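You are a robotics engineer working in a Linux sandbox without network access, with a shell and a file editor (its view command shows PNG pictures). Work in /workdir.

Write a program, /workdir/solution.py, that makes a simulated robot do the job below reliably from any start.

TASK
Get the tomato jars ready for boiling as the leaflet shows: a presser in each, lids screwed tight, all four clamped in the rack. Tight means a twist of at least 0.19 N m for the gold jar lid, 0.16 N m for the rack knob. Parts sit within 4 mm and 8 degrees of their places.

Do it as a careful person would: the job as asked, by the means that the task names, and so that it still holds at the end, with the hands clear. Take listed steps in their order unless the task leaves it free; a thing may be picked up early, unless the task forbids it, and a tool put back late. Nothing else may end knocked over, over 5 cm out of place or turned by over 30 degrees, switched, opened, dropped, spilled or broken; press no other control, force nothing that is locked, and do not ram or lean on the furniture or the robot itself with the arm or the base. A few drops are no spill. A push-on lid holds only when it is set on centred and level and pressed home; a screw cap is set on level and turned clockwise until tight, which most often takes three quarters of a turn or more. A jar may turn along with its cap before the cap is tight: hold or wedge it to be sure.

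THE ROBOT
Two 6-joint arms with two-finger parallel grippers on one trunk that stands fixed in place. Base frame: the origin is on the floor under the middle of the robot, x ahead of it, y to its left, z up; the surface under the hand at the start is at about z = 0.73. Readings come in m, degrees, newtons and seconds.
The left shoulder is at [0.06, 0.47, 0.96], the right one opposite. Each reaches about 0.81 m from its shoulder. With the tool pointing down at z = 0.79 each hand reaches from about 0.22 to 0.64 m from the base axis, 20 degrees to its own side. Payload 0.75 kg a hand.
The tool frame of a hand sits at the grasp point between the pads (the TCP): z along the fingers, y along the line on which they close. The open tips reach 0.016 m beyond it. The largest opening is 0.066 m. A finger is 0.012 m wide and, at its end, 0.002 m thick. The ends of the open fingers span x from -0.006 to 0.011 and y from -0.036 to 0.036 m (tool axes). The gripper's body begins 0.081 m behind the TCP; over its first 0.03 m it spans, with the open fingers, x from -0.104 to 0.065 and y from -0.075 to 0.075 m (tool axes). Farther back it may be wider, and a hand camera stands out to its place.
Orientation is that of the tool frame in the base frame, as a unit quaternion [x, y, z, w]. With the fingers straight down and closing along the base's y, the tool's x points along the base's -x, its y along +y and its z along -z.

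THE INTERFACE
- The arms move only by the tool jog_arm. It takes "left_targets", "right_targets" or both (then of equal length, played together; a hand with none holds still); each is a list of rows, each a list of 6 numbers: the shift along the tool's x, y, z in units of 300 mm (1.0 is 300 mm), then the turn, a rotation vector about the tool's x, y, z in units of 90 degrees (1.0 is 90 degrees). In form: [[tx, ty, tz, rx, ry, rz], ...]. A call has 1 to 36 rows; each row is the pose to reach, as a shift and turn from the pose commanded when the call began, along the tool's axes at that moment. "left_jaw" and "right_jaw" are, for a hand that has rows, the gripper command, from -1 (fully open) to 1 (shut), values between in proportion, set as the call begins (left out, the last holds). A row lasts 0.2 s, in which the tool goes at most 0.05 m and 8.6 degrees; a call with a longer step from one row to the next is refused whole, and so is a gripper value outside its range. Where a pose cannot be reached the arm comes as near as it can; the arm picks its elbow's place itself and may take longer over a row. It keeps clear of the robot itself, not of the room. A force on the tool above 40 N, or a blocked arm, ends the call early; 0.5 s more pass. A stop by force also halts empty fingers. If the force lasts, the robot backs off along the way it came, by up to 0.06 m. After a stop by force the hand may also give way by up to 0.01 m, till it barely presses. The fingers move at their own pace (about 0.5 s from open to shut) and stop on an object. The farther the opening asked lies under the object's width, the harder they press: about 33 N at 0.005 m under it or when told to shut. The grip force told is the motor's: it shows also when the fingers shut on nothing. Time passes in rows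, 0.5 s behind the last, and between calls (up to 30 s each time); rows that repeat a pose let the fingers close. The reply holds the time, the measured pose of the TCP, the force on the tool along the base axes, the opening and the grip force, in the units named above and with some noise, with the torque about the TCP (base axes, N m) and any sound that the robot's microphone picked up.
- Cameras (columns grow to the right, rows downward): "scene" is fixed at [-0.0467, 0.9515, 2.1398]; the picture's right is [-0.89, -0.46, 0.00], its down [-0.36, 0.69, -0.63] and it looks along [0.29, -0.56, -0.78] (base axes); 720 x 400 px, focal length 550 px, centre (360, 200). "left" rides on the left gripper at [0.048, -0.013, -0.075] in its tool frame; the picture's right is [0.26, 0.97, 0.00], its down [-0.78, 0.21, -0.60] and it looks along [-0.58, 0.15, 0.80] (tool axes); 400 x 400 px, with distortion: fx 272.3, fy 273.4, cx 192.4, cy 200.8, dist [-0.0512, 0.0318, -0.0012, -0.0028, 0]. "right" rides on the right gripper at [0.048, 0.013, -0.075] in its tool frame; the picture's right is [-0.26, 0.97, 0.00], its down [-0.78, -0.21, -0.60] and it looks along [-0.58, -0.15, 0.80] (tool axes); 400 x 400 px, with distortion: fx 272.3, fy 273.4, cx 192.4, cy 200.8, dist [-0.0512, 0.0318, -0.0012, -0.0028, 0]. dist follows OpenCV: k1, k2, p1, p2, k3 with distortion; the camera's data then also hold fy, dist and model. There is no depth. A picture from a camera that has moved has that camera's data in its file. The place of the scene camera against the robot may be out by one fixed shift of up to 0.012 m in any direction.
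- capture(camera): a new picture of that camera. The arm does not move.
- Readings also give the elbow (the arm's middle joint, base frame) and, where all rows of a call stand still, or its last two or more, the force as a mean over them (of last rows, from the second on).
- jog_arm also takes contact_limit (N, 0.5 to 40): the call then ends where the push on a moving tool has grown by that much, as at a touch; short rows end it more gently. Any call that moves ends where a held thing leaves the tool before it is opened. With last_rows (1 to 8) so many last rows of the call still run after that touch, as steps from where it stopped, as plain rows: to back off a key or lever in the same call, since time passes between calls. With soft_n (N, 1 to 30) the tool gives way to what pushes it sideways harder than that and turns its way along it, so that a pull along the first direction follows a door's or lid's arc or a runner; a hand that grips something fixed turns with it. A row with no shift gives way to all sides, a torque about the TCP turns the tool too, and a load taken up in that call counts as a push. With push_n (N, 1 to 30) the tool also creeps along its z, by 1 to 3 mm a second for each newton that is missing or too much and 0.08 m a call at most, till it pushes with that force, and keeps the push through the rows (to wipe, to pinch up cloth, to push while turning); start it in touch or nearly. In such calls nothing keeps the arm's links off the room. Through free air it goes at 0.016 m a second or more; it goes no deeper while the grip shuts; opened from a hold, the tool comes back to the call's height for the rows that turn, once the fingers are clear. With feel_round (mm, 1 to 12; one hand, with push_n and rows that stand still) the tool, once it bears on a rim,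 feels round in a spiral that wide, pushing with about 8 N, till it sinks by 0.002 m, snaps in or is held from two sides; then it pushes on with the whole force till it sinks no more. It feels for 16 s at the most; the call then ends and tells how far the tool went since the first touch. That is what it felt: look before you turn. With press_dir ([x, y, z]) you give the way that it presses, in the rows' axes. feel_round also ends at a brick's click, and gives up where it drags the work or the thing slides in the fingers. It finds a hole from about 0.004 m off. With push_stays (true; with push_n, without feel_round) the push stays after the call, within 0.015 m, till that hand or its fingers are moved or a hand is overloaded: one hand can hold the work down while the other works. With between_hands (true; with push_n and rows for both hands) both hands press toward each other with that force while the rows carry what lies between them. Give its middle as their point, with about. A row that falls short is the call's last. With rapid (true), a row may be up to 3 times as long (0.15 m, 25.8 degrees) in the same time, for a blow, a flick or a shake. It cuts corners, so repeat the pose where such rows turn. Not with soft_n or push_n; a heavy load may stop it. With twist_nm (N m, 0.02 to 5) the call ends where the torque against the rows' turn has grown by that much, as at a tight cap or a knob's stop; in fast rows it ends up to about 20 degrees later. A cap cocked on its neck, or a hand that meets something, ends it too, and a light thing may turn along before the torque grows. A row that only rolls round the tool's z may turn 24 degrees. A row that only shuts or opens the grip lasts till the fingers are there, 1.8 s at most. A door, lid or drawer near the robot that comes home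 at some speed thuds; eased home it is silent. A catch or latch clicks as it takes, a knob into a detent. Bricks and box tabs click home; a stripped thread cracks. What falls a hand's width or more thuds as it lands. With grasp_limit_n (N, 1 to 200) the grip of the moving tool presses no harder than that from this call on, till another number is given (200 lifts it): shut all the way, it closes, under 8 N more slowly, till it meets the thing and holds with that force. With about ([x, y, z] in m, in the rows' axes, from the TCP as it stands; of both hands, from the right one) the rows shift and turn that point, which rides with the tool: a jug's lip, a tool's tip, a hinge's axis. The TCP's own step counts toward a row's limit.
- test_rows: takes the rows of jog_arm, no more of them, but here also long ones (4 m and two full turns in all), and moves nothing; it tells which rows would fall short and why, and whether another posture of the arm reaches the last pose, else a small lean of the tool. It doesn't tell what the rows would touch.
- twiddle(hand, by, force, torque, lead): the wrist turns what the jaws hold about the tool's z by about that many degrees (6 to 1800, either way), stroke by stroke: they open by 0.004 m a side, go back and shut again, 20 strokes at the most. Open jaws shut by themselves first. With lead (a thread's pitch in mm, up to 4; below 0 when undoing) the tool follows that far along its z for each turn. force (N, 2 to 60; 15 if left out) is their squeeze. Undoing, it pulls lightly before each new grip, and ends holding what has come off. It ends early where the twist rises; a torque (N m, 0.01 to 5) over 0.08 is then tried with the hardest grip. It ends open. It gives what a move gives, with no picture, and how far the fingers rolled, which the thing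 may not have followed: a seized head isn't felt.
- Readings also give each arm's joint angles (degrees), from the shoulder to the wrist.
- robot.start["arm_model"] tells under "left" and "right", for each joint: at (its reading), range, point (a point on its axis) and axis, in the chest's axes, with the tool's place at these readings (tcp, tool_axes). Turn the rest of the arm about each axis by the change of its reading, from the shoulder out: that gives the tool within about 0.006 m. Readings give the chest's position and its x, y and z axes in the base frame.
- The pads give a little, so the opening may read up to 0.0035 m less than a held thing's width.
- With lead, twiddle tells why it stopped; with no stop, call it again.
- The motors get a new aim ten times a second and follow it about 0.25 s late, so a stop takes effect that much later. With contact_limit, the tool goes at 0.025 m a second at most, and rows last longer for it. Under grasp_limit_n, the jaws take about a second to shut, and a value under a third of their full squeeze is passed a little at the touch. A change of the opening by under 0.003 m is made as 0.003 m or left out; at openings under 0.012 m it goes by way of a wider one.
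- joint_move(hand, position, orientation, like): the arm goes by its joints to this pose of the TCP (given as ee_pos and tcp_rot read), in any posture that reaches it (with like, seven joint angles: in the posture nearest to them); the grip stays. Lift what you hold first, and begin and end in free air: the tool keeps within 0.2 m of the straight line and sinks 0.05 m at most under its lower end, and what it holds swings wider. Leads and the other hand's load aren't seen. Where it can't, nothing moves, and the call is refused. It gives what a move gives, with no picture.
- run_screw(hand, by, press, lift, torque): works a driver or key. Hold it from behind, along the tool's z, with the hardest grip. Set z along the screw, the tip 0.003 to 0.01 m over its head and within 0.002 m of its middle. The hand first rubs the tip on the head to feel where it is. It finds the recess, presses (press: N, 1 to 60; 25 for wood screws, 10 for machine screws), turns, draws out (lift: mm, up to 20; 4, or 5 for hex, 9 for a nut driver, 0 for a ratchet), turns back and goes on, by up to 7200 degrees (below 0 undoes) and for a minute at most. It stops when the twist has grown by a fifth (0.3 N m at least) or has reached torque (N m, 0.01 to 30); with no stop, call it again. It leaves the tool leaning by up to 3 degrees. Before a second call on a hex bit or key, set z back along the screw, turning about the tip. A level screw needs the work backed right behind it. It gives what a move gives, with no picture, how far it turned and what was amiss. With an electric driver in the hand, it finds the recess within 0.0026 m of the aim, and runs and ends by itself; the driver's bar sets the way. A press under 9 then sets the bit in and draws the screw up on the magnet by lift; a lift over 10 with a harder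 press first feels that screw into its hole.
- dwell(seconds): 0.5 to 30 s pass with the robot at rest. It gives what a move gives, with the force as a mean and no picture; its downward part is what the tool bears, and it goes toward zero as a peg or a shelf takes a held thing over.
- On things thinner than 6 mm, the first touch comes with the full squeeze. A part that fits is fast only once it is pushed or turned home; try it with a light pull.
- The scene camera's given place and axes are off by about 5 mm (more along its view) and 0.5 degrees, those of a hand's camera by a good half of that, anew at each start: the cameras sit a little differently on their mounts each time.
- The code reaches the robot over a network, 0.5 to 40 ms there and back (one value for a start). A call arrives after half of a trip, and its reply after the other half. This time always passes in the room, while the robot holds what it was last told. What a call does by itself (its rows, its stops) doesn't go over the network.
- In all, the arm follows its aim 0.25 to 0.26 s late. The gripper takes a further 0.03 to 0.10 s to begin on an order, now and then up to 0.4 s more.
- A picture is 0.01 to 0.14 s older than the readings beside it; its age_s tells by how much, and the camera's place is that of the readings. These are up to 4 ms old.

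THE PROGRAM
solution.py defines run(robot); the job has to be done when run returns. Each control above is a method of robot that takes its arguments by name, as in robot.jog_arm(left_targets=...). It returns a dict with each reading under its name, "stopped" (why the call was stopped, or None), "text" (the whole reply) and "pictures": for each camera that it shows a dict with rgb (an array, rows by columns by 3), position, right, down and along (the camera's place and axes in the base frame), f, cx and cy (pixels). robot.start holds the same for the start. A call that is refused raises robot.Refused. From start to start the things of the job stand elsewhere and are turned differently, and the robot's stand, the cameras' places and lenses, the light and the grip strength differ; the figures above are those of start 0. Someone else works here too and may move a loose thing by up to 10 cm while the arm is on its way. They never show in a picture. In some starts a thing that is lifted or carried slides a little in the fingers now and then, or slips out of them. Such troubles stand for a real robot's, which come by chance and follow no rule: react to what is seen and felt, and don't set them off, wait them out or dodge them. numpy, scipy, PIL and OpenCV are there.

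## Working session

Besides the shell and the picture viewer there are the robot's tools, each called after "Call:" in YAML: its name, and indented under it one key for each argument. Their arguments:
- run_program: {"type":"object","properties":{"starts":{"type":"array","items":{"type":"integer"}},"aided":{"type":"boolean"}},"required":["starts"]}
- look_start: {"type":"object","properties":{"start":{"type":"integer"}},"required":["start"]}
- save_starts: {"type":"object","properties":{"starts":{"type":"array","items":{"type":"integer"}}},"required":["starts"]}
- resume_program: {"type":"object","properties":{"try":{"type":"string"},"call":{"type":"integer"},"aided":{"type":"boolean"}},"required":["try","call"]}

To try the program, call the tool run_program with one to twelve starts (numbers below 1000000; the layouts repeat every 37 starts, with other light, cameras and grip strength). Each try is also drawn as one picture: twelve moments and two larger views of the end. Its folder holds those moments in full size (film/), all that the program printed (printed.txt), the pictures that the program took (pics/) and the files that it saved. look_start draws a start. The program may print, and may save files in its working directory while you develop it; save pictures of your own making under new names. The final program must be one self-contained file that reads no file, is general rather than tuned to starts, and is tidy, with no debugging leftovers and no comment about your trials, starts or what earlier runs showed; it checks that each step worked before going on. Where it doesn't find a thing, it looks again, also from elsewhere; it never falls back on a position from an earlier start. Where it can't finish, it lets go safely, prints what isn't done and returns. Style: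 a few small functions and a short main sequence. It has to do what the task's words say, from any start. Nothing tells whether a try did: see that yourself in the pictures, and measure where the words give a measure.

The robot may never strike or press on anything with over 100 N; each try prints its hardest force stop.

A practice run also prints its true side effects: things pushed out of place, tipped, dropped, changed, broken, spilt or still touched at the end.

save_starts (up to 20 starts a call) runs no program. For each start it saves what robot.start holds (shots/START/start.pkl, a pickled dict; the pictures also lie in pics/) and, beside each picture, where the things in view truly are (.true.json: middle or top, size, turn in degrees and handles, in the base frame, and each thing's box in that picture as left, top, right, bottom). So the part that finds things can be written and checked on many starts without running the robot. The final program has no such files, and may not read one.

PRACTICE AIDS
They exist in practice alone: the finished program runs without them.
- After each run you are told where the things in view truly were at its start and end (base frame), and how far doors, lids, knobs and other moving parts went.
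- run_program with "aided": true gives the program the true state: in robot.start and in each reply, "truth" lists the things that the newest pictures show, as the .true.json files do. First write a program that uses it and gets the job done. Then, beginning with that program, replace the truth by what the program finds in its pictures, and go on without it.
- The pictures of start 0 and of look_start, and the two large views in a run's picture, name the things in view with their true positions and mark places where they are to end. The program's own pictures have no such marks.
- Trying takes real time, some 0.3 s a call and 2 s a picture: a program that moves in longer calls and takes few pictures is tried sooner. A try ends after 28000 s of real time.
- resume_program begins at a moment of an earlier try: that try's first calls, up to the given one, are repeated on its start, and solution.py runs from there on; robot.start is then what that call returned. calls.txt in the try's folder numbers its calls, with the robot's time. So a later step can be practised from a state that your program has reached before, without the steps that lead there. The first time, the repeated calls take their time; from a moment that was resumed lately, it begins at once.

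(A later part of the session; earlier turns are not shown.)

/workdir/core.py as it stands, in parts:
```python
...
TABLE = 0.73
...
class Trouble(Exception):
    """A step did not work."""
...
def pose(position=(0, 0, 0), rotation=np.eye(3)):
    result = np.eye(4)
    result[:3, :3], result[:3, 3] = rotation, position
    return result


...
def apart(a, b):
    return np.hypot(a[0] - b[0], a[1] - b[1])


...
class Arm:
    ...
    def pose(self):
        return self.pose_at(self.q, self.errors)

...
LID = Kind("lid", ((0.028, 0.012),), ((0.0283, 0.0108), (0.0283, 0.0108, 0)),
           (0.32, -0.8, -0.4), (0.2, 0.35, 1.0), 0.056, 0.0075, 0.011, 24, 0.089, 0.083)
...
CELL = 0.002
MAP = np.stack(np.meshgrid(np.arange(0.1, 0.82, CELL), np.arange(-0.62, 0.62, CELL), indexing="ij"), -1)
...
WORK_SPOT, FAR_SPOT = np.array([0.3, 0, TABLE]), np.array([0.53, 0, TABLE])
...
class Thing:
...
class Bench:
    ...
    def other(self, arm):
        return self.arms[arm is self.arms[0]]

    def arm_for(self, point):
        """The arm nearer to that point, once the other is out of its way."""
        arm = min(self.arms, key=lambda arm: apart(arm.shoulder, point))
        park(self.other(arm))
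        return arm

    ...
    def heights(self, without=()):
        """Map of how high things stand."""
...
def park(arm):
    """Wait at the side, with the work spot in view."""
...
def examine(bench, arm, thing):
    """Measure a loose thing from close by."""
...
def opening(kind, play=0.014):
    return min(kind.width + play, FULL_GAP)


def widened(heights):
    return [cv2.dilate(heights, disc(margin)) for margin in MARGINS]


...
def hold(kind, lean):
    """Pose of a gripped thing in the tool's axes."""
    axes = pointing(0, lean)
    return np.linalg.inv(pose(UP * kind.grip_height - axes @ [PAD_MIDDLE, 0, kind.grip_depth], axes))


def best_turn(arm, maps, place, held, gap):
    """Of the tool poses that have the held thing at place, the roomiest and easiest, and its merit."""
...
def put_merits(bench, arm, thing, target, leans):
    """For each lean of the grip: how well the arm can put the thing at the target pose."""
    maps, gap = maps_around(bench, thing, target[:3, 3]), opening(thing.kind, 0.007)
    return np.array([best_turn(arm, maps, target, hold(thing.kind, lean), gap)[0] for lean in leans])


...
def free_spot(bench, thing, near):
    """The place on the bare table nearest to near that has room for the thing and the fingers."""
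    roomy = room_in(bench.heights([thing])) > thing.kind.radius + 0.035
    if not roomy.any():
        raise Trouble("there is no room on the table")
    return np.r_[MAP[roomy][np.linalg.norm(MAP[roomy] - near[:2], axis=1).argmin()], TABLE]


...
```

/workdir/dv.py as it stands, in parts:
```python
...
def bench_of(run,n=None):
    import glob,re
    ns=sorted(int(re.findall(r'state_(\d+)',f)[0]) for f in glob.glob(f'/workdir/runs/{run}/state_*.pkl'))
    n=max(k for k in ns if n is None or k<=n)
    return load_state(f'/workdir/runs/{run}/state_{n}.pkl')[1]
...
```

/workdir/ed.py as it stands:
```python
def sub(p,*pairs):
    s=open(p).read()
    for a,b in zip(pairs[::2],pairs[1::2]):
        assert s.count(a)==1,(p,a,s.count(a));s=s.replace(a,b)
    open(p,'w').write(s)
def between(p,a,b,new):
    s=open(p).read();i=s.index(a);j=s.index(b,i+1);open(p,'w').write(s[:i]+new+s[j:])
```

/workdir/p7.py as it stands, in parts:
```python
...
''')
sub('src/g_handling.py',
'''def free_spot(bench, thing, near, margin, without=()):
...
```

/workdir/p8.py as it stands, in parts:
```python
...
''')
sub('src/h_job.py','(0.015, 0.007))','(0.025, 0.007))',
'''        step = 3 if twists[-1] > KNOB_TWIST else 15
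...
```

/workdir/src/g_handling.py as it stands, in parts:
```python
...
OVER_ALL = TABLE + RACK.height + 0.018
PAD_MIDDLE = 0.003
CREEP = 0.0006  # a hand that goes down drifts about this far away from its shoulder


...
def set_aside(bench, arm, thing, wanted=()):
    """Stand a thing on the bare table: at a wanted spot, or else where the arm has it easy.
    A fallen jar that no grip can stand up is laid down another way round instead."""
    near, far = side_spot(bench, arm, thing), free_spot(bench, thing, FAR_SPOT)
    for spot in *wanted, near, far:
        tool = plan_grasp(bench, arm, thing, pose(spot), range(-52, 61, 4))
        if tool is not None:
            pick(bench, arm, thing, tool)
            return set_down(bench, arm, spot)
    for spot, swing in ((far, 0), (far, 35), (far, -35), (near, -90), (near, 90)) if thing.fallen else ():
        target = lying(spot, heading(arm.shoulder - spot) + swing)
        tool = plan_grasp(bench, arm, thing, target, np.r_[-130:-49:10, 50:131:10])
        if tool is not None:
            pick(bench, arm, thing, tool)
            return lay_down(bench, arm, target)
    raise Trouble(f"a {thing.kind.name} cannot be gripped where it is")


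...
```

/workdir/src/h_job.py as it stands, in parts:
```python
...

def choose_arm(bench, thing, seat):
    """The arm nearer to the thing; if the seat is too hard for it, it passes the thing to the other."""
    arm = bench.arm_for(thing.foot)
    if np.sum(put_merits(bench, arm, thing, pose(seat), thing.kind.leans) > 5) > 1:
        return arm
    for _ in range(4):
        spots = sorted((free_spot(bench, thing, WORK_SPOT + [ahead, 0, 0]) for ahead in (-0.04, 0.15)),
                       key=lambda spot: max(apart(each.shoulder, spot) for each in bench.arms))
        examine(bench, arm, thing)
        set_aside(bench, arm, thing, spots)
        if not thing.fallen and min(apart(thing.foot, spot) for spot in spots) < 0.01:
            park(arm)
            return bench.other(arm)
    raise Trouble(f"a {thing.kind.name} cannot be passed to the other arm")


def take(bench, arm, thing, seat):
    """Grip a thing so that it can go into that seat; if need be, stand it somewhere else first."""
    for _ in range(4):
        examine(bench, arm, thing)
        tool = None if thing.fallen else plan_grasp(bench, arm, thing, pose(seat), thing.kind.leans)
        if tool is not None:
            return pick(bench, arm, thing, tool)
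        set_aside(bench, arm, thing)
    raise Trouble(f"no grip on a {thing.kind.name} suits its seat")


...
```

```bash
cd /workdir && cat src/f_bench.py src/final.py src/dev.py; cat t96.py; cat dv.py
```

```text
# ---------------------------------------------------------------- what stands where

CUPS = np.array([(1, -1, 0), (-1, -1, 0), (1, 1, 0), (-1, 1, 0)]) * 0.046
CUP_HULL = np.r_[ring(16) * 0.033 + UP * 0.008, ring(16) * 0.033 + UP * 0.032]
EASIEST_YAW = -15  # the cups are numbered so that the rack's turn is nearest to this
PARTS = {PLATE: 1, JAR: 4, LID: 4, KNOB: 1, PRESSER: 4}
SURVEY = [(0.23, 0.04), (0.42, 0), (0.48, 0.15), (0.68, 0.15), (0.68, 0.4), (0.48, 0.4), (0.28, 0.33), (0.2, 0.2)]
WORK_SPOT, FAR_SPOT = np.array([0.3, 0, TABLE]), np.array([0.53, 0, TABLE])
BOARD_TOP, BOARD_COLOUR = TABLE + 0.008, (0.365, -0.2)
CLUTTER_TOP = TABLE + 0.075
PLINTH_FRONT, PLINTH_TOP, WAIST_RADIUS = 0.185, TABLE + 0.095, 0.098
SPOTTED, ON_TABLE, UNMOVED = (4, 4, 4, 6, 6), (6, 6, 5, 12, 12), (2, 2, 0.5, 0.5, 0.5)
IN_RACK, IN_CUP, ON_THREAD = (1.5, 1.5, 2, 3, 3), (0.5, 0.5, 0.5, 0.1, 0.1), (1.5, 1.5, 3, 0.3, 0.3)


@dataclass(eq=False)
class Thing:
    kind: Kind
    place: np.ndarray

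    @property
    def foot(self):
        return self.place[:3, 3]

    @property
    def face(self):
        """Middle of the first of its circles, which the pictures tell best."""
        return carry(self.place, UP * self.kind.rings[0][1])

    @property
    def tilt(self):
        return np.degrees(np.arccos(min(self.place[2, 2], 1)))

    @property
    def fallen(self):
        return self.kind is JAR and self.tilt > 45

    @property
    def points(self):
        return carry(self.place, body_points(self.kind))

    def straighten(self):
        self.place = pose(self.face - UP * self.kind.rings[0][1])


class Bench:
    """The arms and all that they know of the table."""

    def __init__(self, robot):
        self.arms = Arm(robot, "left"), Arm(robot, "right")
        self.rack, self.ground, self.rack_views = None, None, (None, None)
        self.loose, self.packed = [], {}

    def other(self, arm):
        return self.arms[arm is self.arms[0]]

    def arm_for(self, point):
        """The arm nearer to that point, once the other is out of its way."""
        arm = min(self.arms, key=lambda arm: apart(arm.shoulder, point))
        park(self.other(arm))
        return arm

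    def seat(self, kind, cup):
        """Where a thing of that kind belongs, over that cup or (None) on the post."""
        middle = self.rack.foot if cup is None else carry(self.rack.place, CUPS[cup])
        return np.r_[middle[:2], TABLE + kind.seat]

    @property
    def stowed(self):
        """All that is in the rack, sitting right or not."""
        return [*self.packed.values(),
                *(thing for thing in self.loose if apart(thing.foot, self.rack.foot) < RACK.radius)]

    def shift_rack(self, place):
        change = place @ np.linalg.inv(self.rack.place)
        for thing in *self.stowed, self.rack:
            thing.place = change @ thing.place

    def heights(self, without=()):
        """Map of how high things stand."""
        heights = self.ground.copy()
        for thing in self.rack, *self.packed.values(), *self.loose:
            if thing not in without:
                np.maximum.at(heights, cells(thing.points), thing.points[:, 2])
        return cv2.morphologyEx(heights, cv2.MORPH_CLOSE, disc(CELL))


def cells(points):
    return tuple(np.clip(np.int32((points[:, :2] - MAP[0, 0]) / CELL + 0.5), 0, np.array(MAP.shape[:2]) - 1).T)


def block(low, high, step):
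    lines = [np.linspace(a, b, int(np.ceil((b - a) / step)) + 1) for a, b in zip(low, high)]
    return np.stack(np.meshgrid(*lines), -1).reshape(-1, 3)


@cache
def body_points(kind):
    parts = []
    for radius, top in kind.body:
        flat = block((-radius, -radius, 0), (radius, radius, 0), CELL)
        flat = flat[np.hypot(*flat.T[:2]) <= radius]
        wall = ring(int(7 * radius / CELL)) * radius
        parts += [flat, flat + UP * top, *(wall + UP * height for height in np.arange(0, top, CELL))]
    return np.concatenate(parts)


@cache
def hand_points(gap):
    """Points that fill the fingers, the camera and the gripper's body (tool axes)."""
    parts = [block(low, high, 7) / 1000 for low, high in HAND_BLOCKS]
    for z in np.arange(16, -76, -4):
        x0, x1, y0, y1 = (np.interp(-z, -FINGER_SECTIONS[:, 0], column) for column in FINGER_SECTIONS.T[1:])
        parts += [on_finger(block((x0, y0, z), (x1, y1, z), 5), gap, side) for side in (-1, 1)]
    return np.concatenate(parts)


def park(arm):
    """Wait at the side, with the work spot in view."""
    goal = viewpoint(arm, WORK_SPOT, pointing(90 * arm.mirror, 25), 0.46)
    if np.abs(difference(goal, arm.pose) / [1, 1, 1, 500, 500, 500]).max() > 0.03:
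        if arm.pose[2, 3] < SAFE_HEIGHT:
            arm.rise(SAFE_HEIGHT)
        arm.move(goal, within=0.02, gap=FULL_GAP)


def calibrate_arms(bench):
    racks = []
    for arm in bench.arms:
        park(bench.other(arm))
        racks.append(gauge_rack(arm))
    park(bench.arms[1])
    middle = racks[0][:3, 3]
    view = look_at(bench.arms[0], middle)
    over, _ = sight_rack(view, middle)
    if over is None or apart(rack_middle(view, over), middle) > 0.004:
        raise Trouble("the rack moved while it was measured")
    bench.rack = Thing(RACK, agree(bench.arms, racks))


def fit_rim(bench, views, wide, spread=(4, 4, 0.3, 0.1, 0.1)):
    """Fit the part of the rack's rim that its cups and the things in them do not hide.
    If wide, also try far from its last place."""
    hiding = [carry(bench.rack.place, cup + CUP_HULL) for cup in CUPS] + [thing.points[::5] for thing in bench.stowed]

    def fit_at(shift):
        shown = [view.without([points + shift for points in hiding]) for view in views]
        return fit(RACK, shown, pose(bench.rack.foot + shift), spread)

    near = far = fit_at(0)
    if wide and near[1] < 0.65:
        far = max(map(fit_at, block((-0.12, -0.12, 0), (0.12, 0.12, 0), 0.015)), key=lambda each: each[1])
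    return far if far[1] > near[1] + 0.15 else near


def measure_rack(bench, views, wide=False):
    """Find the rack by its rim and its turn by its holes; tell whether the views show it."""
    place, support = fit_rim(bench, views, wide)
    log("rack", place[:2, 3] * 1000, round(support, 2))
    if support < 0.55:
        return False
    dots = np.concatenate([dark_dots(view, place[:3, 3], RACK.radius) for view in views]) - place[:2, 3]
    nodes = dots[np.hypot(*dots.T) < 5.5 * HOLE_PITCH] @ [1, 1j] / HOLE_PITCH
    last = heading(bench.rack.place[:3, 0])
    yaws = (last if bench.stowed else EASIEST_YAW) + np.arange(-45, 45, 0.2)
    turned = np.exp(-1j * np.radians(yaws))[:, None] * nodes
    hits = np.exp(-np.abs(turned - turned.round()) ** 2 / 0.08 ** 2).sum(1)
    bench.shift_rack(rack_frame(*place[:2, 3], yaws[hits.argmax()] if hits.max() > 8 else last))
    return True


def inspect_rack(bench, arm):
    """Look closely at the rack, and farther round if it is gone from its place. Returns the views."""
    for _ in range(3):
        views = [look_at(arm, bench.rack.foot + 0.04 * UP, swing, lean, distance=0.22)
                 for swing, lean in ((35, 10), (-35, -5))]
        if measure_rack(bench, views):
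            return views
        measure_rack(bench, [look_at(arm, bench.rack.foot, swing, distance=0.36) for swing in (-40, 0, 40)], True)
    raise Trouble("the rack could not be found again")


def ground_heights(bench, views):
    """Map of the bare table, the boards, the robot's own body and whatever else stands about."""
    def shown(colour, height):
        seen = np.zeros(MAP.shape[:2], bool)
        for view in views:
            off = np.linalg.norm((tones(view) - view.arm.table_tone)[..., :2] - colour, axis=2)
            mask = cv2.morphologyEx(np.uint8(off < 0.065) & view.free, cv2.MORPH_OPEN, np.ones((5, 5)))
            seen |= view.sample(mask, view.pixels(map_at(height)), cv2.INTER_NEAREST) > 0
        return seen

    bare, board = shown((0, 0), TABLE), shown(BOARD_COLOUR, BOARD_TOP)
    clutter = ~bare & ~board
    for thing in bench.rack, *bench.loose:
        distances = np.linalg.norm(MAP - (thing.foot + thing.face)[:2] / 2, axis=2)
        clutter &= distances > thing.kind.radius + 0.02
        bare |= (distances < RACK.radius) & (thing.kind is RACK)
    nearest = ndimage.distance_transform_edt(~bare & ~board, return_distances=False, return_indices=True)
    heights = np.where(board[tuple(nearest)], BOARD_TOP, TABLE).astype(np.float32)
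    clutter = cv2.dilate(cv2.morphologyEx(np.uint8(clutter), cv2.MORPH_OPEN, disc(0.022)), disc(0.008))
    heights[clutter > 0] = CLUTTER_TOP
    heights[MAP[..., 0] < PLINTH_FRONT] = PLINTH_TOP
    for arm in bench.arms:
        heights[np.linalg.norm(MAP - arm.shoulder[:2], axis=2) < WAIST_RADIUS] = arm.shoulder[2]
    return heights


def lying(point, yaw):
    """Pose of a jar that lies on its side at that point, with its mouth toward yaw."""
    axes = turn(UP * yaw) @ turn([0, 90, 0])
    return pose(point + UP * JAR.radius - axes[:, 2] * JAR.body[0][1] / 2, axes)


def fit_fallen(views, spot):
    """Fit a jar that lies on its side: first its filling, then the end that has the neck."""
    def best(guesses, starts):
        return max((fit(JAR, views, guess, SPOTTED, guess[:3, :3], starts) for guess in guesses),
                   key=lambda each: each[1])

    place, _ = best([lying(spot, yaw) for yaw in range(0, 360, 24)], 3)
    return best([place, place @ pose(UP * (2 * JAR.rings[0][1] - JAR.wall), turn([180, 0, 0]))], 4)


def identify(views, kind, spot):
    """The pose of a thing of that kind at that spot, and how sure it is."""
    rim = spot + UP * kind.rings[0][1] + kind.radius * ring(8)
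    views = [view for view in views if view.sees(view.pixels(rim)).mean() > 0.6
             and unit(view.camera[:3, 3] - spot)[2] > 0.55]
    if not views:
        return pose(spot), 0
    fits = [fit(kind, views, pose(spot), SPOTTED, starts=4)]
    if kind is JAR and fits[0][1] < 0.66:
        fits += [fit(JAR, views, pose(spot), ON_TABLE, starts=24), fit_fallen(views, spot)]
    return max(fits, key=lambda each: each[1])


def find(views, kind, level, known):
    """Things of that kind that the views show at that level beside the known things, the surest first."""
    found = [identify(views, kind, spot) for spot in candidates(views, kind, level)
             if all(apart(spot, thing.face) > thing.kind.radius + kind.radius / 2 for thing in known)]
    return [Thing(kind, place) for place, support in sorted(found, key=lambda each: -each[1])
            if support > 0.55 and tint(kind, views, place) > 0.3]


def take_stock(bench, views):
    """Note the loose parts on the table; look in and on the rack for those that are missing."""
    bench.loose = [thing for thing in bench.loose if thing in bench.stowed]
    searches = [(kind, 0.005, False) for kind in PARTS]
    searches += [(kind, level, True) for kind in PARTS for level in (kind.seat, 0.005, 0.09, 0.03)]
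    for kind, level, in_rack in searches:
        alike = [thing for thing in (*bench.packed.values(), *bench.loose) if thing.kind is kind]
        if len(alike) < PARTS[kind]:
            known = alike if in_rack else [bench.rack, *bench.loose]
            bench.loose += find(views, kind, TABLE + level, known)[:PARTS[kind] - len(alike)]


def survey(bench):
    """Look over the whole table, from other sides too if a part is missing, and note what stands where."""
    views = []
    for swing in (0, 35):
        for arm in bench.arms:
            park(bench.other(arm))
            views += [look_at(arm, np.array([x, -arm.mirror * y, TABLE]), swing, -10, distance=0.36) for x, y in SURVEY]
        measure_rack(bench, views, True)
        take_stock(bench, views)
        if len(bench.loose) + len(bench.packed) == sum(PARTS.values()):
            break
    bench.ground = ground_heights(bench, views)
    log("survey", [(t.kind.name[0], *np.int32(t.foot[:2] * 1000).tolist()) for t in bench.loose])


def refit(thing, views, spread, starts=1):
    """Correct the thing's pose by the views; tell whether they show it."""
    place, support = fit(thing.kind, views, thing.place, spread, thing.place[:3, :3], starts)
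    log("  fit", thing.kind.name, place[:3, 3] * 1000, round(Thing(thing.kind, place).tilt, 1), round(support, 2), round(tint(thing.kind, views, place), 2))
    seen = support > 0.5 and tint(thing.kind, views, place) > 0.3
    if seen:
        thing.place = place
    return seen


def examine(bench, arm, thing):
    """Measure a loose thing from close by."""
    aim = carry(thing.place, UP * thing.kind.height / 2)
    views = [look_at(arm, aim, swing, lean, distance=0.15) for swing, lean in ((30, 15), (-30, -10))]
    if thing.fallen:
        thing.place, _ = fit_fallen(views, (thing.foot + thing.face) / 2 - UP * JAR.radius)
    if not refit(thing, views, ON_TABLE, starts=16):
        bench.loose.remove(thing)
        raise Trouble(f"a {thing.kind.name} is no longer where it was")
    if thing.tilt < 3:
        thing.straighten()
    thing.place = shifted(thing.place, UP * max(TABLE - 0.0025 - thing.points[:, 2].min(), 0))
def run(robot):
    bench, steps = Bench(robot), job_steps()
    while steps and achieve(bench, *steps[0][1:]):
        steps.pop(0)
    for arm in bench.arms:
        with suppress(Trouble, robot.Refused):
            park(arm)
    print("Not done: " + ", ".join(step[0] for step in steps) if steps else "The jars are ready for boiling.")
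# ======== dev harness
import pickle, time, traceback
np.set_printoptions(precision=2, suppress=True, linewidth=200)
def zip_reply(r):
    r = dict(r); r['pictures'] = {k: dict(p, rgb=cv2.imencode('.png', p['rgb'])[1]) for k, p in r.get('pictures', {}).items()}; return r
def unzip_reply(r):
    r = dict(r); r['pictures'] = {k: dict(p, rgb=cv2.imdecode(p['rgb'], 1)) for k, p in r.get('pictures', {}).items()}; return r
class TapeEnd(BaseException): pass
class Tape:
    """Logs all calls; replays the first `upto` calls of an earlier log."""
    def __init__(s, robot, replay=None, upto=10**9):
        s.live = robot; s.log = []; s.old = []
        if replay:
            s.old = pickle.load(open(f'/workdir/runs/{replay}/log.pkl', 'rb'))[:upto + 1]
            s.start = unzip_reply(s.old[0][2])
        else: s.start = robot.start
        s.log.append(('start', {}, zip_reply(s.start)))
        s.Refused = robot.Refused if robot else type('Refused', (Exception,), {})
        s.last = s.start; s.truth = s.start.get('truth')
    def __getattr__(s, name):
        def call(**kw):
            n = len(s.log)
            if n < len(s.old):
                if s.old[n][0] != name: raise TapeEnd(f'replay differs at {n}: {s.old[n][0]} / {name}')
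                r = unzip_reply(s.old[n][2]); s.log.append(s.old[n])
            else:
                if s.live is None: raise TapeEnd('end')
                r = getattr(s.live, name)(**kw); s.log.append((name, kw, zip_reply(r)))
            s.last = r
            if r.get('pictures') and 'truth' in r: s.truth = r['truth']
            return r
        return call
    @property
    def n(s): return len(s.log) - 1
    def save(s):
        if s.live is not None: 
            b=pickle.dumps(s.log)
            for i in range(0,len(b),30000000): open('part_a'+chr(97+i//30000000),'wb').write(b[i:i+30000000])
def truths(tape, name): return [t for t in tape.truth if t['name'] == name]
TAPE=[None];BASE=[0]
def log(*a):
    if TAPE[0] and TAPE[0].live is not None:
        with open('log.txt','a') as f: print(TAPE[0].n+BASE[0],*a,file=f)
    else: print(*a)
A0=[0]
def dev_angle(arm,first=False):
    if not TAPE[0].truth: return ''
    TAPE[0].capture(camera='left' if arm.name=='right' else 'right');T=TAPE[0].truth;p=arm.pose[:3,3]
    try:
        f=lambda n:min((t for t in T if t['name']==n),key=lambda t:apart(t['centre'],p))
        l,j=f('gold jar lid'),f('small tomato jar')
        a=(j['yaw']-l['yaw']) if apart(l['centre'],p)<.04>apart(j['centre'],p) else np.nan
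        if first: A0[0]=a
        return 'angle %.0f jar %.0f'%((a-A0[0]-180)%360+180,j['yaw'])
    except Exception as e: return repr(e)
def dev_lid(arm):
    T=TAPE[0].truth;p=arm.pose[:3,3]
    try:
        f=lambda n:min((t for t in T if t['name']==n),key=lambda t:apart(t['centre'],p))
        l,j=f('gold jar lid'),f('small tomato jar')
        return 'true %s tilt %s jar z %s tilt %s'%(np.subtract(l['centre'],j['centre'])*1e3-[0,0,41],l.get('tilt'),j['centre'][2],j.get('tilt'))
    except Exception as e: return repr(e)
def lid_angles(T):
    L=[t for t in T if t['name']=='gold jar lid' and t['centre'][2]>0.8];J=[t for t in T if t['name']=='small tomato jar']
    key=lambda t:(t['centre'][1]>np.mean([l['centre'][1] for l in L]),t['centre'][0]<np.mean([l['centre'][0] for l in L]))
    if len(L)==4==len(J): return np.array([(j['yaw']-l['yaw'])%360 for l,j in zip(sorted(L,key=key),sorted(J,key=key))])
KINDS={k.name:k for k in(RACK,JAR,PRESSER,LID,PLATE,KNOB)}
def dump_state(obj,path):
    class P(pickle.Pickler):
        def persistent_id(s,o): return 'tape' if isinstance(o,Tape) else o.name if isinstance(o,Kind) else None
    with open(path,'wb') as f: P(f).dump(obj)
def load_state(path,tape=None):
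    class U(pickle.Unpickler):
        def persistent_load(s,i): return tape if i=='tape' else KINDS[i]
        def find_class(s,m,n): return globals()[n] if n in('Bench','Arm','View','Thing') else super().find_class(m,n)
    r=U(open(path,'rb')).load()
    for a in r[1].arms: a.__dict__.setdefault('missed',[])
    if r[1].ground is not None and len(r[1].ground)<len(MAP):
        g=np.pad(r[1].ground,((len(MAP)-len(r[1].ground),0),(0,0)),'edge');g[MAP[...,0]<PLINTH_FRONT]=PLINTH_TOP
        for a in r[1].arms: g[np.linalg.norm(MAP-a.shoulder[:2],axis=2)<WAIST_RADIUS]=a.shoulder[2]
        r[1].ground=g
    return r
def do_steps(bench,steps,first=0):
    tape=TAPE[0]
    for i,(name,step,*details) in enumerate(steps):
        if i<first: continue
        t0=time.time()
        if not achieve(bench,step,*details):
            print('Not done:',name);break
        if tape.live is not None: dump_state((i+1,bench),f'state_{tape.n+BASE[0]}.pkl')
        log('done',name,'%.0fs'%(time.time()-t0))
        if STOP and name==STOP: break
    for arm in bench.arms: park(arm)
def run(robot):
    import sys,types
    m=types.ModuleType('solution');m.__dict__.update(globals());sys.modules['solution']=m
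    for c in(Bench,Arm,View,Thing): c.__module__='solution'
    tape=TAPE[0]=Tape(robot,*REPLAY)
    try:
        if RESUME:
            first,bench=load_state(f'/workdir/runs/{RESUME[0]}/state_{RESUME[1]}.pkl',tape);BASE[0]=RESUME[1]
            for a in bench.arms: a.running_torque=a.running_torque or np.inf
            do_steps(bench,job_steps(),first)
        else: do_steps(Bench(tape), job_steps())
    except (Exception, TapeEnd): traceback.print_exc(file=sys.stdout)
    finally: tape.save()
# planning-only simulation of the packing sequence
from dv import *
import glob,time,sys
from multiprocessing import Pool
C=core;EV=[]
C.log=lambda *a:None
C.park=lambda a:None;C.examine=lambda *a:None;C.view_rack=lambda *a:None;C.seat_for=lambda b,v,k,c:b.seat(k,c)
def pick(bench,arm,thing,tool):
    h=np.linalg.inv(tool)@thing.place;arm.load=thing;arm.held=pose(h[:3,3]+RNG.normal(size=3)*[.001,0,.001],turn([0,RNG.normal()*1.,0])@h[:3,:3])
def hover(bench,arm,target,h):
    m,tool=best_turn(arm,maps_around(bench,arm.load,target),pose(target),arm.held,opening(arm.load.kind,.007))
    if tool is None: raise Trouble('cannot put')
    arm.merit=m
def set_down(bench,arm,spot): hover(bench,arm,spot,0);arm.load.place=pose(spot);arm.load=None;EV.append(f'{arm.name[0]}>({spot[0]*1e3:.0f},{spot[1]*1e3:.0f})')
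class Done(Exception): pass
def rack_unmoved(b,a): raise Done(a)
C.pick,C.hover,C.set_down,C.rack_unmoved=pick,hover,set_down,rack_unmoved;C.fetch_rack=lambda b:None
def one(a):
    global RNG
    run,n,seed=a;RNG=np.random.default_rng(seed);b=bench_of(run,n);EV.clear();out=[]
    for x in b.arms: x.missed=[]
    spot,_=work_spot(b);clear_route(b,spot)
    b.shift_rack(pose(spot+RNG.normal(size=3)*[.004,.005,0]+[0,np.sign(round(spot[1],2))*.006*(seed%4),0],turn(UP*RNG.normal()*8)@b.rack.place[:3,:3]))
    for name,step,*d in job_steps():
        if step is not pack: continue
        EV.clear()
        for k in range(3):
            try: pack(b,*d)
            except Done as e:
                arm=e.args[0];t=arm.load;arm.load=None;cup=d[1] if len(d)>1 else None
                t.place=pose(b.seat(d[0],cup));b.loose.remove(t);b.packed[d[0],cup]=t
                if arm.merit<5: EV.append('m%.0f'%arm.merit)
                break
            except Trouble as e:
                EV.append('!'+str(e)[-22:])
                for arm in b.arms:
                    if arm.load: set_down(b,arm,side_spot(b,arm,arm.load))
        else: out.append(f'FAIL {name} {EV}');break
        if EV: out.append(f'{name} {" ".join(EV)}')
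    return f'{run} rack {b.rack.foot[0]*1e3:.0f},{b.rack.foot[1]*1e3:.0f},{heading(b.rack.place[:3,0]):.0f}: '+'; '.join(out)
jobs=[];done=set()
for f in sorted(glob.glob('runs/04[2-9]*/log.txt')+glob.glob('runs/051*/log.txt'),key=lambda f:int(f.split('start')[1].split('/')[0])%37):
    run=f.split('/')[1];lay=int(run.split('start')[1])%37
    ns=sorted(int(g.split('_')[-1][:-4]) for g in glob.glob(f'runs/{run}/state_*.pkl'))
    if len(ns)<2 or ns[1]>140 or lay in done: continue
    done.add(lay);jobs+=[(run,ns[1],lay*10+s) for s in range(4 if lay in(6,7,9,18,20) else int(sys.argv[1]))]
with Pool(2) as P:
    for l in P.imap(one,jobs): print(l,flush=True)
from core import *
import core,mont
def show(ims,out='v/a.png',cols=3,scale=1):
    mont.mont([np.ascontiguousarray(i[...,::-1]) if i.ndim==3 else np.dstack([i]*3) for i in ims],out,cols,scale)
def replay(run,exp,upto=10**9,fn='main',quiet=True):
    """re-run an experiment on its log; returns all Views (call number, view, truth)"""
    import io,contextlib
    views=[];old=Arm.look
    def look(s):
        v=old(s);v.n=s.robot.n;v.truth=s.robot.truth;views.append(v);return v
    Arm.look=look
    g=dict(vars(core));exec(open(exp).read(),g);t=Tape(None,run,upto)
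    with contextlib.redirect_stdout(io.StringIO() if quiet else __import__('sys').stdout):
        try: g[fn](t)
        except TapeEnd as e: print(e)
    Arm.look=old
    return views
def circ(c,r,n=60,axis=UP):
    a=np.linspace(0,2*np.pi,n,endpoint=False);u=unit(np.cross(axis,[0,1,0.]));w=np.cross(axis,u)
    return np.asarray(c)+r*(np.cos(a)[:,None]*u+np.sin(a)[:,None]*w)
def draw(v,curves,k=2,box=None,cam=None,col=(255,255,0),gain=1):
    im=cv2.resize(np.clip(v.rgb*float(gain),0,255).astype(np.uint8),None,fx=k,fy=k,interpolation=cv2.INTER_CUBIC)
    for c in curves:
        for u in v.pixels(c,cam):
            if np.abs(u).max()<2000: cv2.circle(im,tuple(np.int32(np.round((u+.5)*k-.5))),0 if k<3 else 1,col,-1)
    if box is not None:
        u=np.int32(np.clip(v.pixels(np.array(box[0],float),cam),box[1],400-box[1]))
        im=im[(u[1]-box[1])*k:(u[1]+box[1])*k,(u[0]-box[1])*k:(u[0]+box[1])*k]
    return im
def views_of(run,state):
    """all hand views in a run's log, with the arms' calibration from a saved state (run, n)"""
    log=pickle.load(open(f'/workdir/runs/{run}/log.pkl','rb'));arms={}
    for d in pickle.load(open(f'/workdir/runs/{state[0]}/state_{state[1]}.pkl','rb')):
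        a=Arm.__new__(Arm);a.__dict__.update(d);arms[a.name]=a
    out={}
    for i,(n,k,r) in enumerate(log):
        if 'left_ee_pos' in r:
            for a in arms.values(): a.read(r)
        if n=='capture' and k['camera'] in arms:
            r=unzip_reply(r);v=View(arms[k['camera']],r['pictures'][k['camera']]);v.truth=r.get('truth');v.n=i;out[i]=v
    return out
def bench_of(run,n=None):
    import glob,re
    ns=sorted(int(re.findall(r'state_(\d+)',f)[0]) for f in glob.glob(f'/workdir/runs/{run}/state_*.pkl'))
    n=max(k for k in ns if n is None or k<=n)
    return load_state(f'/workdir/runs/{run}/state_{n}.pkl')[1]
def views(run,bench=None,base=0,a=0,b=10**9):
    """hand views of a run (keys: absolute call numbers), with the calibration of a bench"""
    bench=bench or bench_of(run);arms={x.name:copy.copy(x) for x in bench.arms};out={}
    for i,(n,k,r) in enumerate(pickle.load(open(f'/workdir/runs/{run}/log.pkl','rb'))):
        if not a-3<=i+base<=b: continue
        if 'left_ee_pos' in r:
            for x in arms.values(): x.read(r)
        if n=='capture' and k['camera'] in arms and i+base>=a:
            r=unzip_reply(r);v=View(arms[k['camera']],r['pictures'][k['camera']]);v.truth=r.get('truth');v.n=i+base;out[i+base]=v
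    return out
```

```bash
cd /workdir && ls runs/053_start157 | head -40; cat > t98.py <<'E'
from dv import *
import time
core.log=lambda *a:None
b=bench_of('053_start157',485)
h=b.heights()
im=cv2.applyColorMap(np.uint8(np.clip((h-TABLE)/0.12,0,1)**.5*255),cv2.COLORMAP_VIRIDIS)[::-1,::-1]
cv2.imwrite('v/a.png',cv2.resize(im,None,fx=3,fy=3,interpolation=cv2.INTER_NEAREST))
print(MAP[0,0],MAP[-1,-1],MAP.shape,CELL)
thing=[t for t in b.loose if t.kind is LID][0];print([(t.kind.name,t.foot) for t in b.loose])
seat=b.seat(LID,2);print(seat)
L,R=b.arms
for ahead in (-0.08,-0.04,0,0.05,0.1,0.15,0.2):
  for side in(-.05,0,.05):
    s=free_spot(b,thing,WORK_SPOT+[ahead,side,0]);t=Thing(LID,pose(s));t0=time.time()
    maps=widened(b.heights([thing]))
    f=lambda arm:''.join('%2.0f '%m if m>-9 else ' . ' for m in [best_turn(arm,maps,t.place,hold(LID,l),opening(LID))[0] for l in range(-52,61,8)])
    print(ahead,side,s*1e3,'L',f(L),'R',f(R),'%.1f'%(time.time()-t0))
print(LID.leans,put_merits(b,L,thing,pose(seat),LID.leans),put_merits(b,R,thing,pose(seat),LID.leans))
E
python t98.py
```

```text
calls.txt
film
film.png
log.pkl
log.txt
part_aa
part_ab
part_ac
pics
printed.txt
solution.py
state_207.pkl
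state_231.pkl
state_260.pkl
state_296.pkl
state_323.pkl
state_354.pkl
state_37.pkl
state_385.pkl
state_411.pkl
state_448.pkl
state_485.pkl
state_70.pkl
[ 0.1  -0.62] [0.82 0.62] (360, 620, 2) 0.002
[('clamp plate', array([ 0.59, -0.09,  0.74])), ('lid', array([ 0.48, -0.11,  0.74])), ('lid', array([ 0.6 , -0.24,  0.74])), ('knob', array([ 0.47, -0.24,  0.74]))]
[0.34 0.12 0.81]
-0.08 -0.05 [248. -88. 730.] L  .  .  .  .  .  .  .  .  .  .  .  .  .  .  .  R  .  . 14 14 11  .  .  . -1 12 14 14 -1  .  .  0.7
-0.08 0 [248. -88. 730.] L  .  .  .  .  .  .  .  .  .  .  .  .  .  .  .  R  .  . 14 14 11  .  .  . -1 12 14 14 -1  .  .  0.7
-0.08 0.05 [248. -88. 730.] L  .  .  .  .  .  .  .  .  .  .  .  .  .  .  .  R  .  . 14 14 11  .  .  . -1 12 14 14 -1  .  .  0.7
-0.04 -0.05 [252. -88. 730.] L  .  .  .  .  .  .  .  .  .  .  .  .  .  .  .  R  .  . 14 14 13  .  .  3  4 14 14 14 -1  .  .  0.7
-0.04 0 [252. -88. 730.] L  .  .  .  .  .  .  .  .  .  .  .  .  .  .  .  R  .  . 14 14 13  .  .  3  4 14 14 14 -1  .  .  0.7
-0.04 0.05 [252. -88. 730.] L  .  .  .  .  .  .  .  .  .  .  .  .  .  .  .  R  .  . 14 14 13  .  .  3  4 14 14 14 -1  .  .  0.7
0 -0.05 [300. -98. 730.] L  .  .  .  .  .  .  .  .  .  .  .  .  .  .  .  R  .  . 14 14 14 14 14 15 15 15 14 14 -1  .  .  0.7
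0 0 [300. -98. 730.] L  .  .  .  .  .  .  .  .  .  .  .  .  .  .  .  R  .  . 14 14 14 14 14 15 15 15 14 14 -1  .  .  0.7
0 0.05 [252. -88. 730.] L  .  .  .  .  .  .  .  .  .  .  .  .  .  .  .  R  .  . 14 14 13  .  .  3  4 14 14 14 -1  .  .  0.7
0.05 -0.05 [312. -98. 730.] L  .  .  .  .  .  .  .  .  .  .  .  .  .  .  .  R  .  . 14 14 14 14 14 15 15 15 14 14 -1  .  .  0.7
0.05 0 [312. -98. 730.] L  .  .  .  .  .  .  .  .  .  .  .  .  .  .  .  R  .  . 14 14 14 14 14 15 15 15 14 14 -1  .  .  0.7
0.05 0.05 [474.  40. 730.] L  .  . 13 13 11  4  .  . -1 12 14 14 -1  .  .  R  .  .  5  .  .  .  .  .  .  .  . -3  .  .  .  0.4
0.1 -0.05 [312. -98. 730.] L  .  .  .  .  .  .  .  .  .  .  .  .  .  .  .  R  .  . 14 14 14 14 14 15 15 15 14 14 -1  .  .  0.7
0.1 0 [474.  40. 730.] L  .  . 13 13 11  4  .  . -1 12 14 14 -1  .  .  R  .  .  5  .  .  .  .  .  .  .  . -3  .  .  .  0.3
0.1 0.05 [474.  40. 730.] L  .  . 13 13 11  4  .  . -1 12 14 14 -1  .  .  R  .  .  5  .  .  .  .  .  .  .  . -3  .  .  .  0.3
0.15 -0.05 [474.  40. 730.] L  .  . 13 13 11  4  .  . -1 12 14 14 -1  .  .  R  .  .  5  .  .  .  .  .  .  .  . -3  .  .  .  0.3
0.15 0 [474.  40. 730.] L  .  . 13 13 11  4  .  . -1 12 14 14 -1  .  .  R  .  .  5  .  .  .  .  .  .  .  . -3  .  .  .  0.3
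0.15 0.05 [474.  40. 730.] L  .  . 13 13 11  4  .  . -1 12 14 14 -1  .  .  R  .  .  5  .  .  .  .  .  .  .  . -3  .  .  .  0.3
0.2 -0.05 [500.  40. 730.] L  .  . 13 13 12  9  .  . 12 15 15 15 -1  .  .  R  .  . 10  6  .  .  .  .  .  .  0 12  .  .  .  0.3
0.2 0 [500.  40. 730.] L  .  . 13 13 12  9  .  . 12 15 15 15 -1  .  .  R  .  . 10  6  .  .  .  .  .  .  0 12  .  .  .  0.3
0.2 0.05 [500.  50. 730.] L  .  . 13 13 13 10  .  . 13 15 15 15 -1  .  .  R  .  .  9  .  .  .  .  .  .  .  .  9  .  .  .  0.3
range(-20, 25, 4) [14.5  14.45 14.56 14.67 14.66 14.65 14.77 14.76 14.9  14.9  14.95 14.95] [ -inf  -inf  -inf  -inf  -inf  -inf  -inf  -inf  -inf  -inf  -inf 11.05]
```

View /workdir/v/a.png

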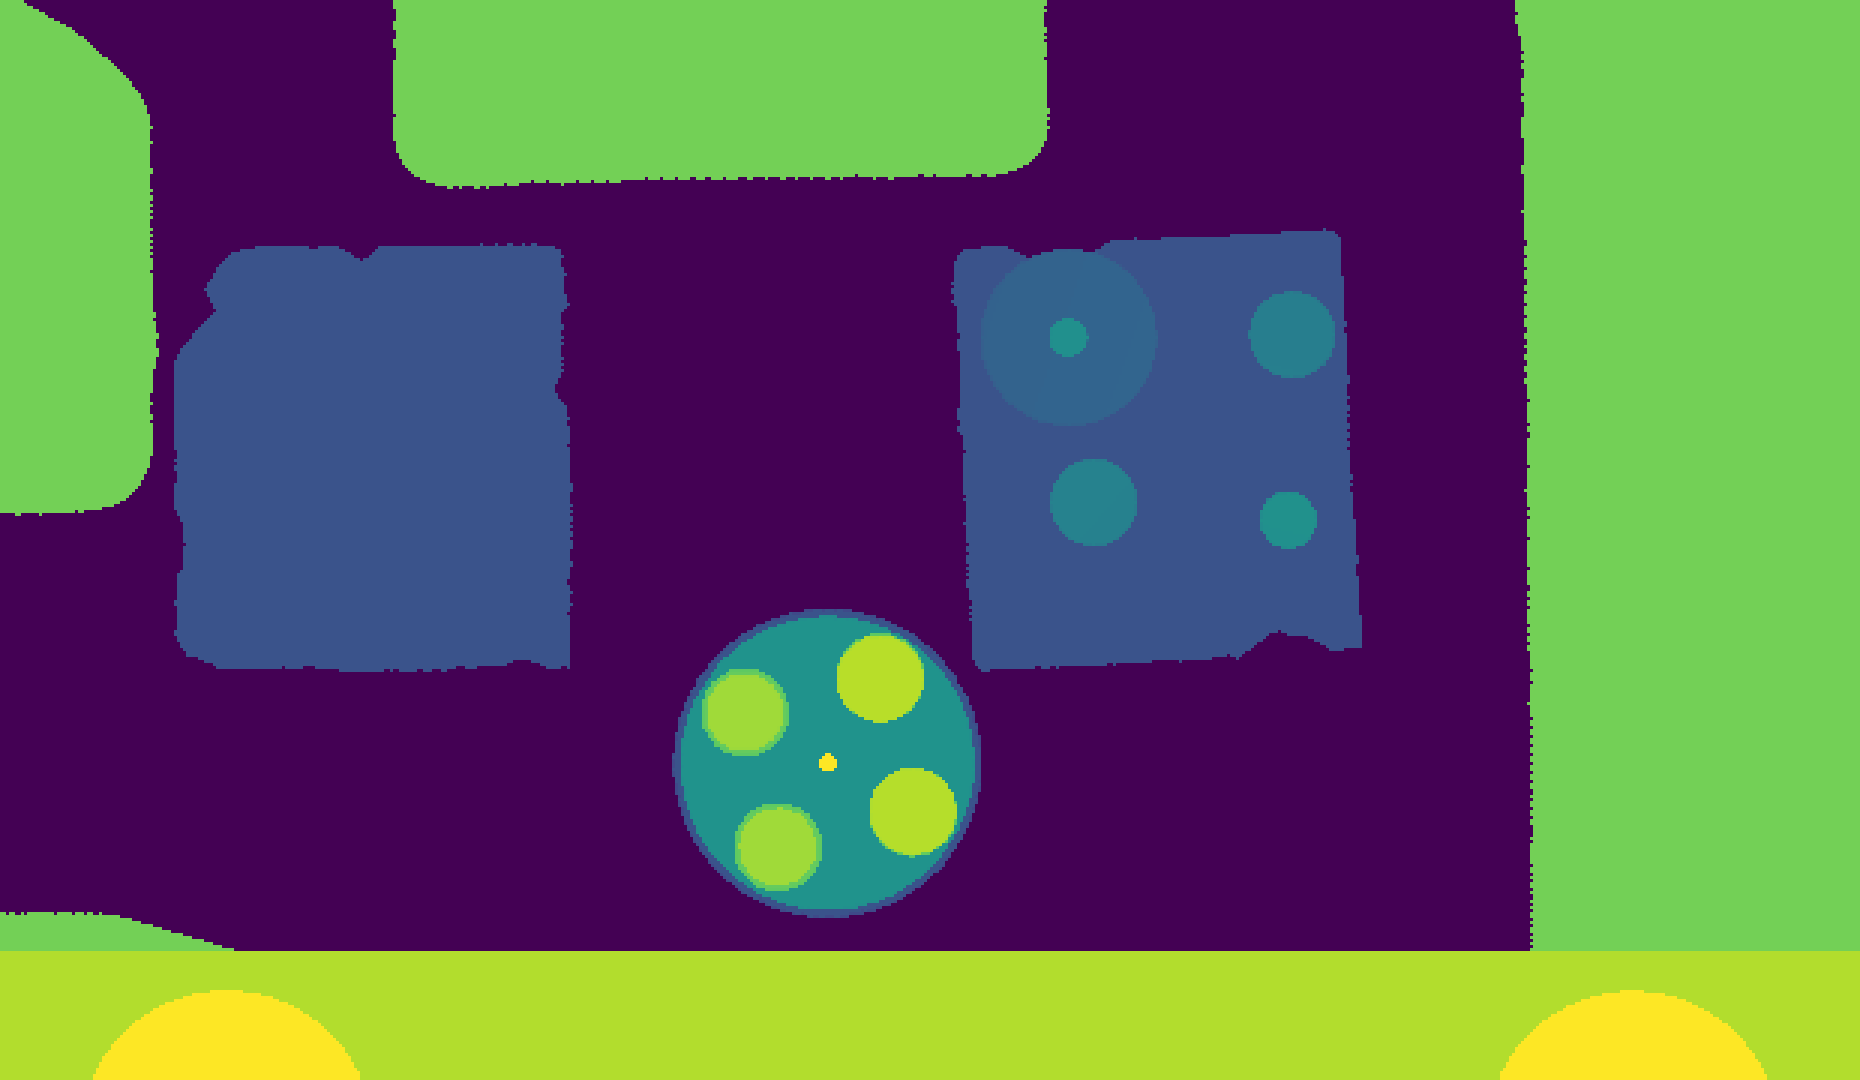

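```bash
cd /workdir && cat ed.py && python - <<'E'
from ed import *
sub('src/g_handling.py','PAD_MIDDLE = 0.003\n','PAD_MIDDLE = 0.003\nANY_LEAN = range(-52, 61, 4)\n',
 'pose(spot), range(-52, 61, 4))','pose(spot), ANY_LEAN)')
between('src/h_job.py','def choose_arm(','def take(','''def passing_spots(bench, thing):
    """Free spots beside and beyond the rack at which both arms can hold the thing, the easiest first."""
    spots = [free_spot(bench, thing, WORK_SPOT + [ahead, 0, 0]) for ahead in (-0.04, 0.15, 0.2, 0.23)]
    ease = [min(put_merits(bench, arm, thing, pose(spot), ANY_LEAN).clip(0).sum() for arm in bench.arms)
            for spot in spots]
    return [spots[i] for i in np.argsort(ease)[::-1] if ease[i] > 0]


def choose_arm(bench, thing, seat):
    """The arm nearer to the thing; if the seat is too hard for it, it passes the thing to the other."""
    arm = bench.arm_for(thing.foot)
    if np.sum(put_merits(bench, arm, thing, pose(seat), thing.kind.leans) > 5) > 1:
        return arm
    for _ in range(4):
        spots = passing_spots(bench, thing)
        if not spots:
            return arm
        if not thing.fallen and min(apart(thing.foot, spot) for spot in spots) < 0.01:
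            park(arm)
            return bench.other(arm)
        examine(bench, arm, thing)
        set_aside(bench, arm, thing, spots)
    raise Trouble(f"a {thing.kind.name} cannot be passed to the other arm")


''')
E
sed -n '/^def passing_spots/,/^def pack/p' src/h_job.py; sed -n '1,75p' src/e_things.py
```

```text
def sub(p,*pairs):
    s=open(p).read()
    for a,b in zip(pairs[::2],pairs[1::2]):
        assert s.count(a)==1,(p,a,s.count(a));s=s.replace(a,b)
    open(p,'w').write(s)
def between(p,a,b,new):
    s=open(p).read();i=s.index(a);j=s.index(b,i+1);open(p,'w').write(s[:i]+new+s[j:])
def passing_spots(bench, thing):
    """Free spots beside and beyond the rack at which both arms can hold the thing, the easiest first."""
    spots = [free_spot(bench, thing, WORK_SPOT + [ahead, 0, 0]) for ahead in (-0.04, 0.15, 0.2, 0.23)]
    ease = [min(put_merits(bench, arm, thing, pose(spot), ANY_LEAN).clip(0).sum() for arm in bench.arms)
            for spot in spots]
    return [spots[i] for i in np.argsort(ease)[::-1] if ease[i] > 0]


def choose_arm(bench, thing, seat):
    """The arm nearer to the thing; if the seat is too hard for it, it passes the thing to the other."""
    arm = bench.arm_for(thing.foot)
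    if np.sum(put_merits(bench, arm, thing, pose(seat), thing.kind.leans) > 5) > 1:
        return arm
    for _ in range(4):
        spots = passing_spots(bench, thing)
        if not spots:
            return arm
        if not thing.fallen and min(apart(thing.foot, spot) for spot in spots) < 0.01:
            park(arm)
            return bench.other(arm)
        examine(bench, arm, thing)
        set_aside(bench, arm, thing, spots)
    raise Trouble(f"a {thing.kind.name} cannot be passed to the other arm")


def take(bench, arm, thing, seat):
    """Grip a thing so that it can go into that seat; if need be, stand it somewhere else first."""
    for _ in range(4):
        examine(bench, arm, thing)
        tool = None if thing.fallen else plan_grasp(bench, arm, thing, pose(seat), thing.kind.leans)
        if tool is not None:
            return pick(bench, arm, thing, tool)
        set_aside(bench, arm, thing)
    raise Trouble(f"no grip on a {thing.kind.name} suits its seat")


def pack(bench, kind, cup=None):


# ---------------------------------------------------------------- the loose things

@dataclass(frozen=True)
class Kind:
    """A kind of round thing. Heights count from its foot, along its axis."""
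    name: str
    body: tuple         # radius and top of the cylinders that it is made of, the widest first
    rings: tuple        # radius and height (or heights, far and near) of the circles that show on it
    colour: tuple       # log red/green, log blue/green and log green, against the table's
    spread: tuple       # of that colour
    width: float        # of the part that is gripped
    grip_height: float  # of the middle of the grip
    grip_depth: float   # of that point along the fingers
    lean: int           # how far the hand may lean as it puts the thing in its seat
    entry: float = 0    # height of its foot over the table where it meets its seat
    seat: float = 0     # and where it comes to rest
    wall: float = 0     # how far a wall of its colour shows below the first circle

    @property
    def radius(self):
        return self.body[0][0]

    @property
    def height(self):
        return self.body[-1][1]

    @property
    def leans(self):
        return range(-20, self.lean + 1, 4)


RACK = Kind("rack", ((0.102, 0.008), (0.097, 0.032), (0.005, 0.127)), ((0.102, 0.008),),
            (0.13, 0.09, -0.1), (0.08, 0.08, 0.6), 0.008, 0.097, 0.006, 48)
JAR = Kind("jar", ((0.0285, 0.064), (0.0247, 0.0825)), ((0.0265, 0.059), (0.022, 0.0823)),
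           (0.95, -0.25, -1.1), (0.3, 0.35, 0.9), 0.057, 0.055, 0.009, 48, 0.032, 0.0075, wall=0.0535)
PRESSER = Kind("presser", ((0.02, 0.003), (0.006, 0.017)), ((0.0201, 0.003, 0.0015), (0.0057, 0.017)),
               (0.13, 0.065, 0.25), (0.08, 0.08, 0.4), 0.012, 0.012, 0.0105, 24, 0.089, 0.068)
LID = Kind("lid", ((0.028, 0.012),), ((0.0283, 0.0108), (0.0283, 0.0108, 0)),
           (0.32, -0.8, -0.4), (0.2, 0.35, 1.0), 0.056, 0.0075, 0.011, 24, 0.089, 0.083)
PLATE = Kind("clamp plate", ((0.058, 0.003), (0.012, 0.021)), ((0.0581, 0.003), (0.0043, 0.021)),
             (0.13, 0.09, -0.05), (0.08, 0.08, 0.5), 0.024, 0.014, 0.009, 32, 0.127, 0.091)
KNOB = Kind("knob", ((0.018, 0.02),), ((0.0176, 0.02), (0.0176, 0.02, 0.004), (0.0041, 0.02)),
            (0.13, 0.11, -1.0), (0.11, 0.14, 0.7), 0.035, 0.012, 0.009, 24, 0.127, 0.12)

CELL = 0.002
MAP = np.stack(np.meshgrid(np.arange(0.1, 0.82, CELL), np.arange(-0.62, 0.62, CELL), indexing="ij"), -1)


def ring(count):
    angles = np.linspace(0, 2 * np.pi, count, endpoint=False)
    return np.c_[np.cos(angles), np.sin(angles), np.zeros(count)]


def tones(view):
    red, green, blue = np.log(cv2.GaussianBlur(view.rgb.astype(np.float32), (0, 0), 1) + 4).transpose(2, 0, 1)
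    return np.dstack([red - green, blue - green, green])


def table_tone(views):
    """The colour of the table, which is the greenest thing in the views."""
    seen = np.concatenate([tones(view)[view.free > 0] for view in views])
    seen = seen[seen[:, 2] > 4.3]
    return np.median(seen[seen[:, 0] < np.percentile(seen[:, 0], 8) + 0.05], 0)


def likeness(view, kind):
    """How well each pixel's colour suits that kind, from 0 to 1."""
    squares = np.sum(((tones(view) - view.arm.table_tone - kind.colour) / kind.spread) ** 2, 2)
    return (1 / (1 + squares ** 3)).astype(np.float32)


def tint(kind, views, place):
    """How well the colour of the face of a thing at that place suits its kind, from 0 to 1."""
```

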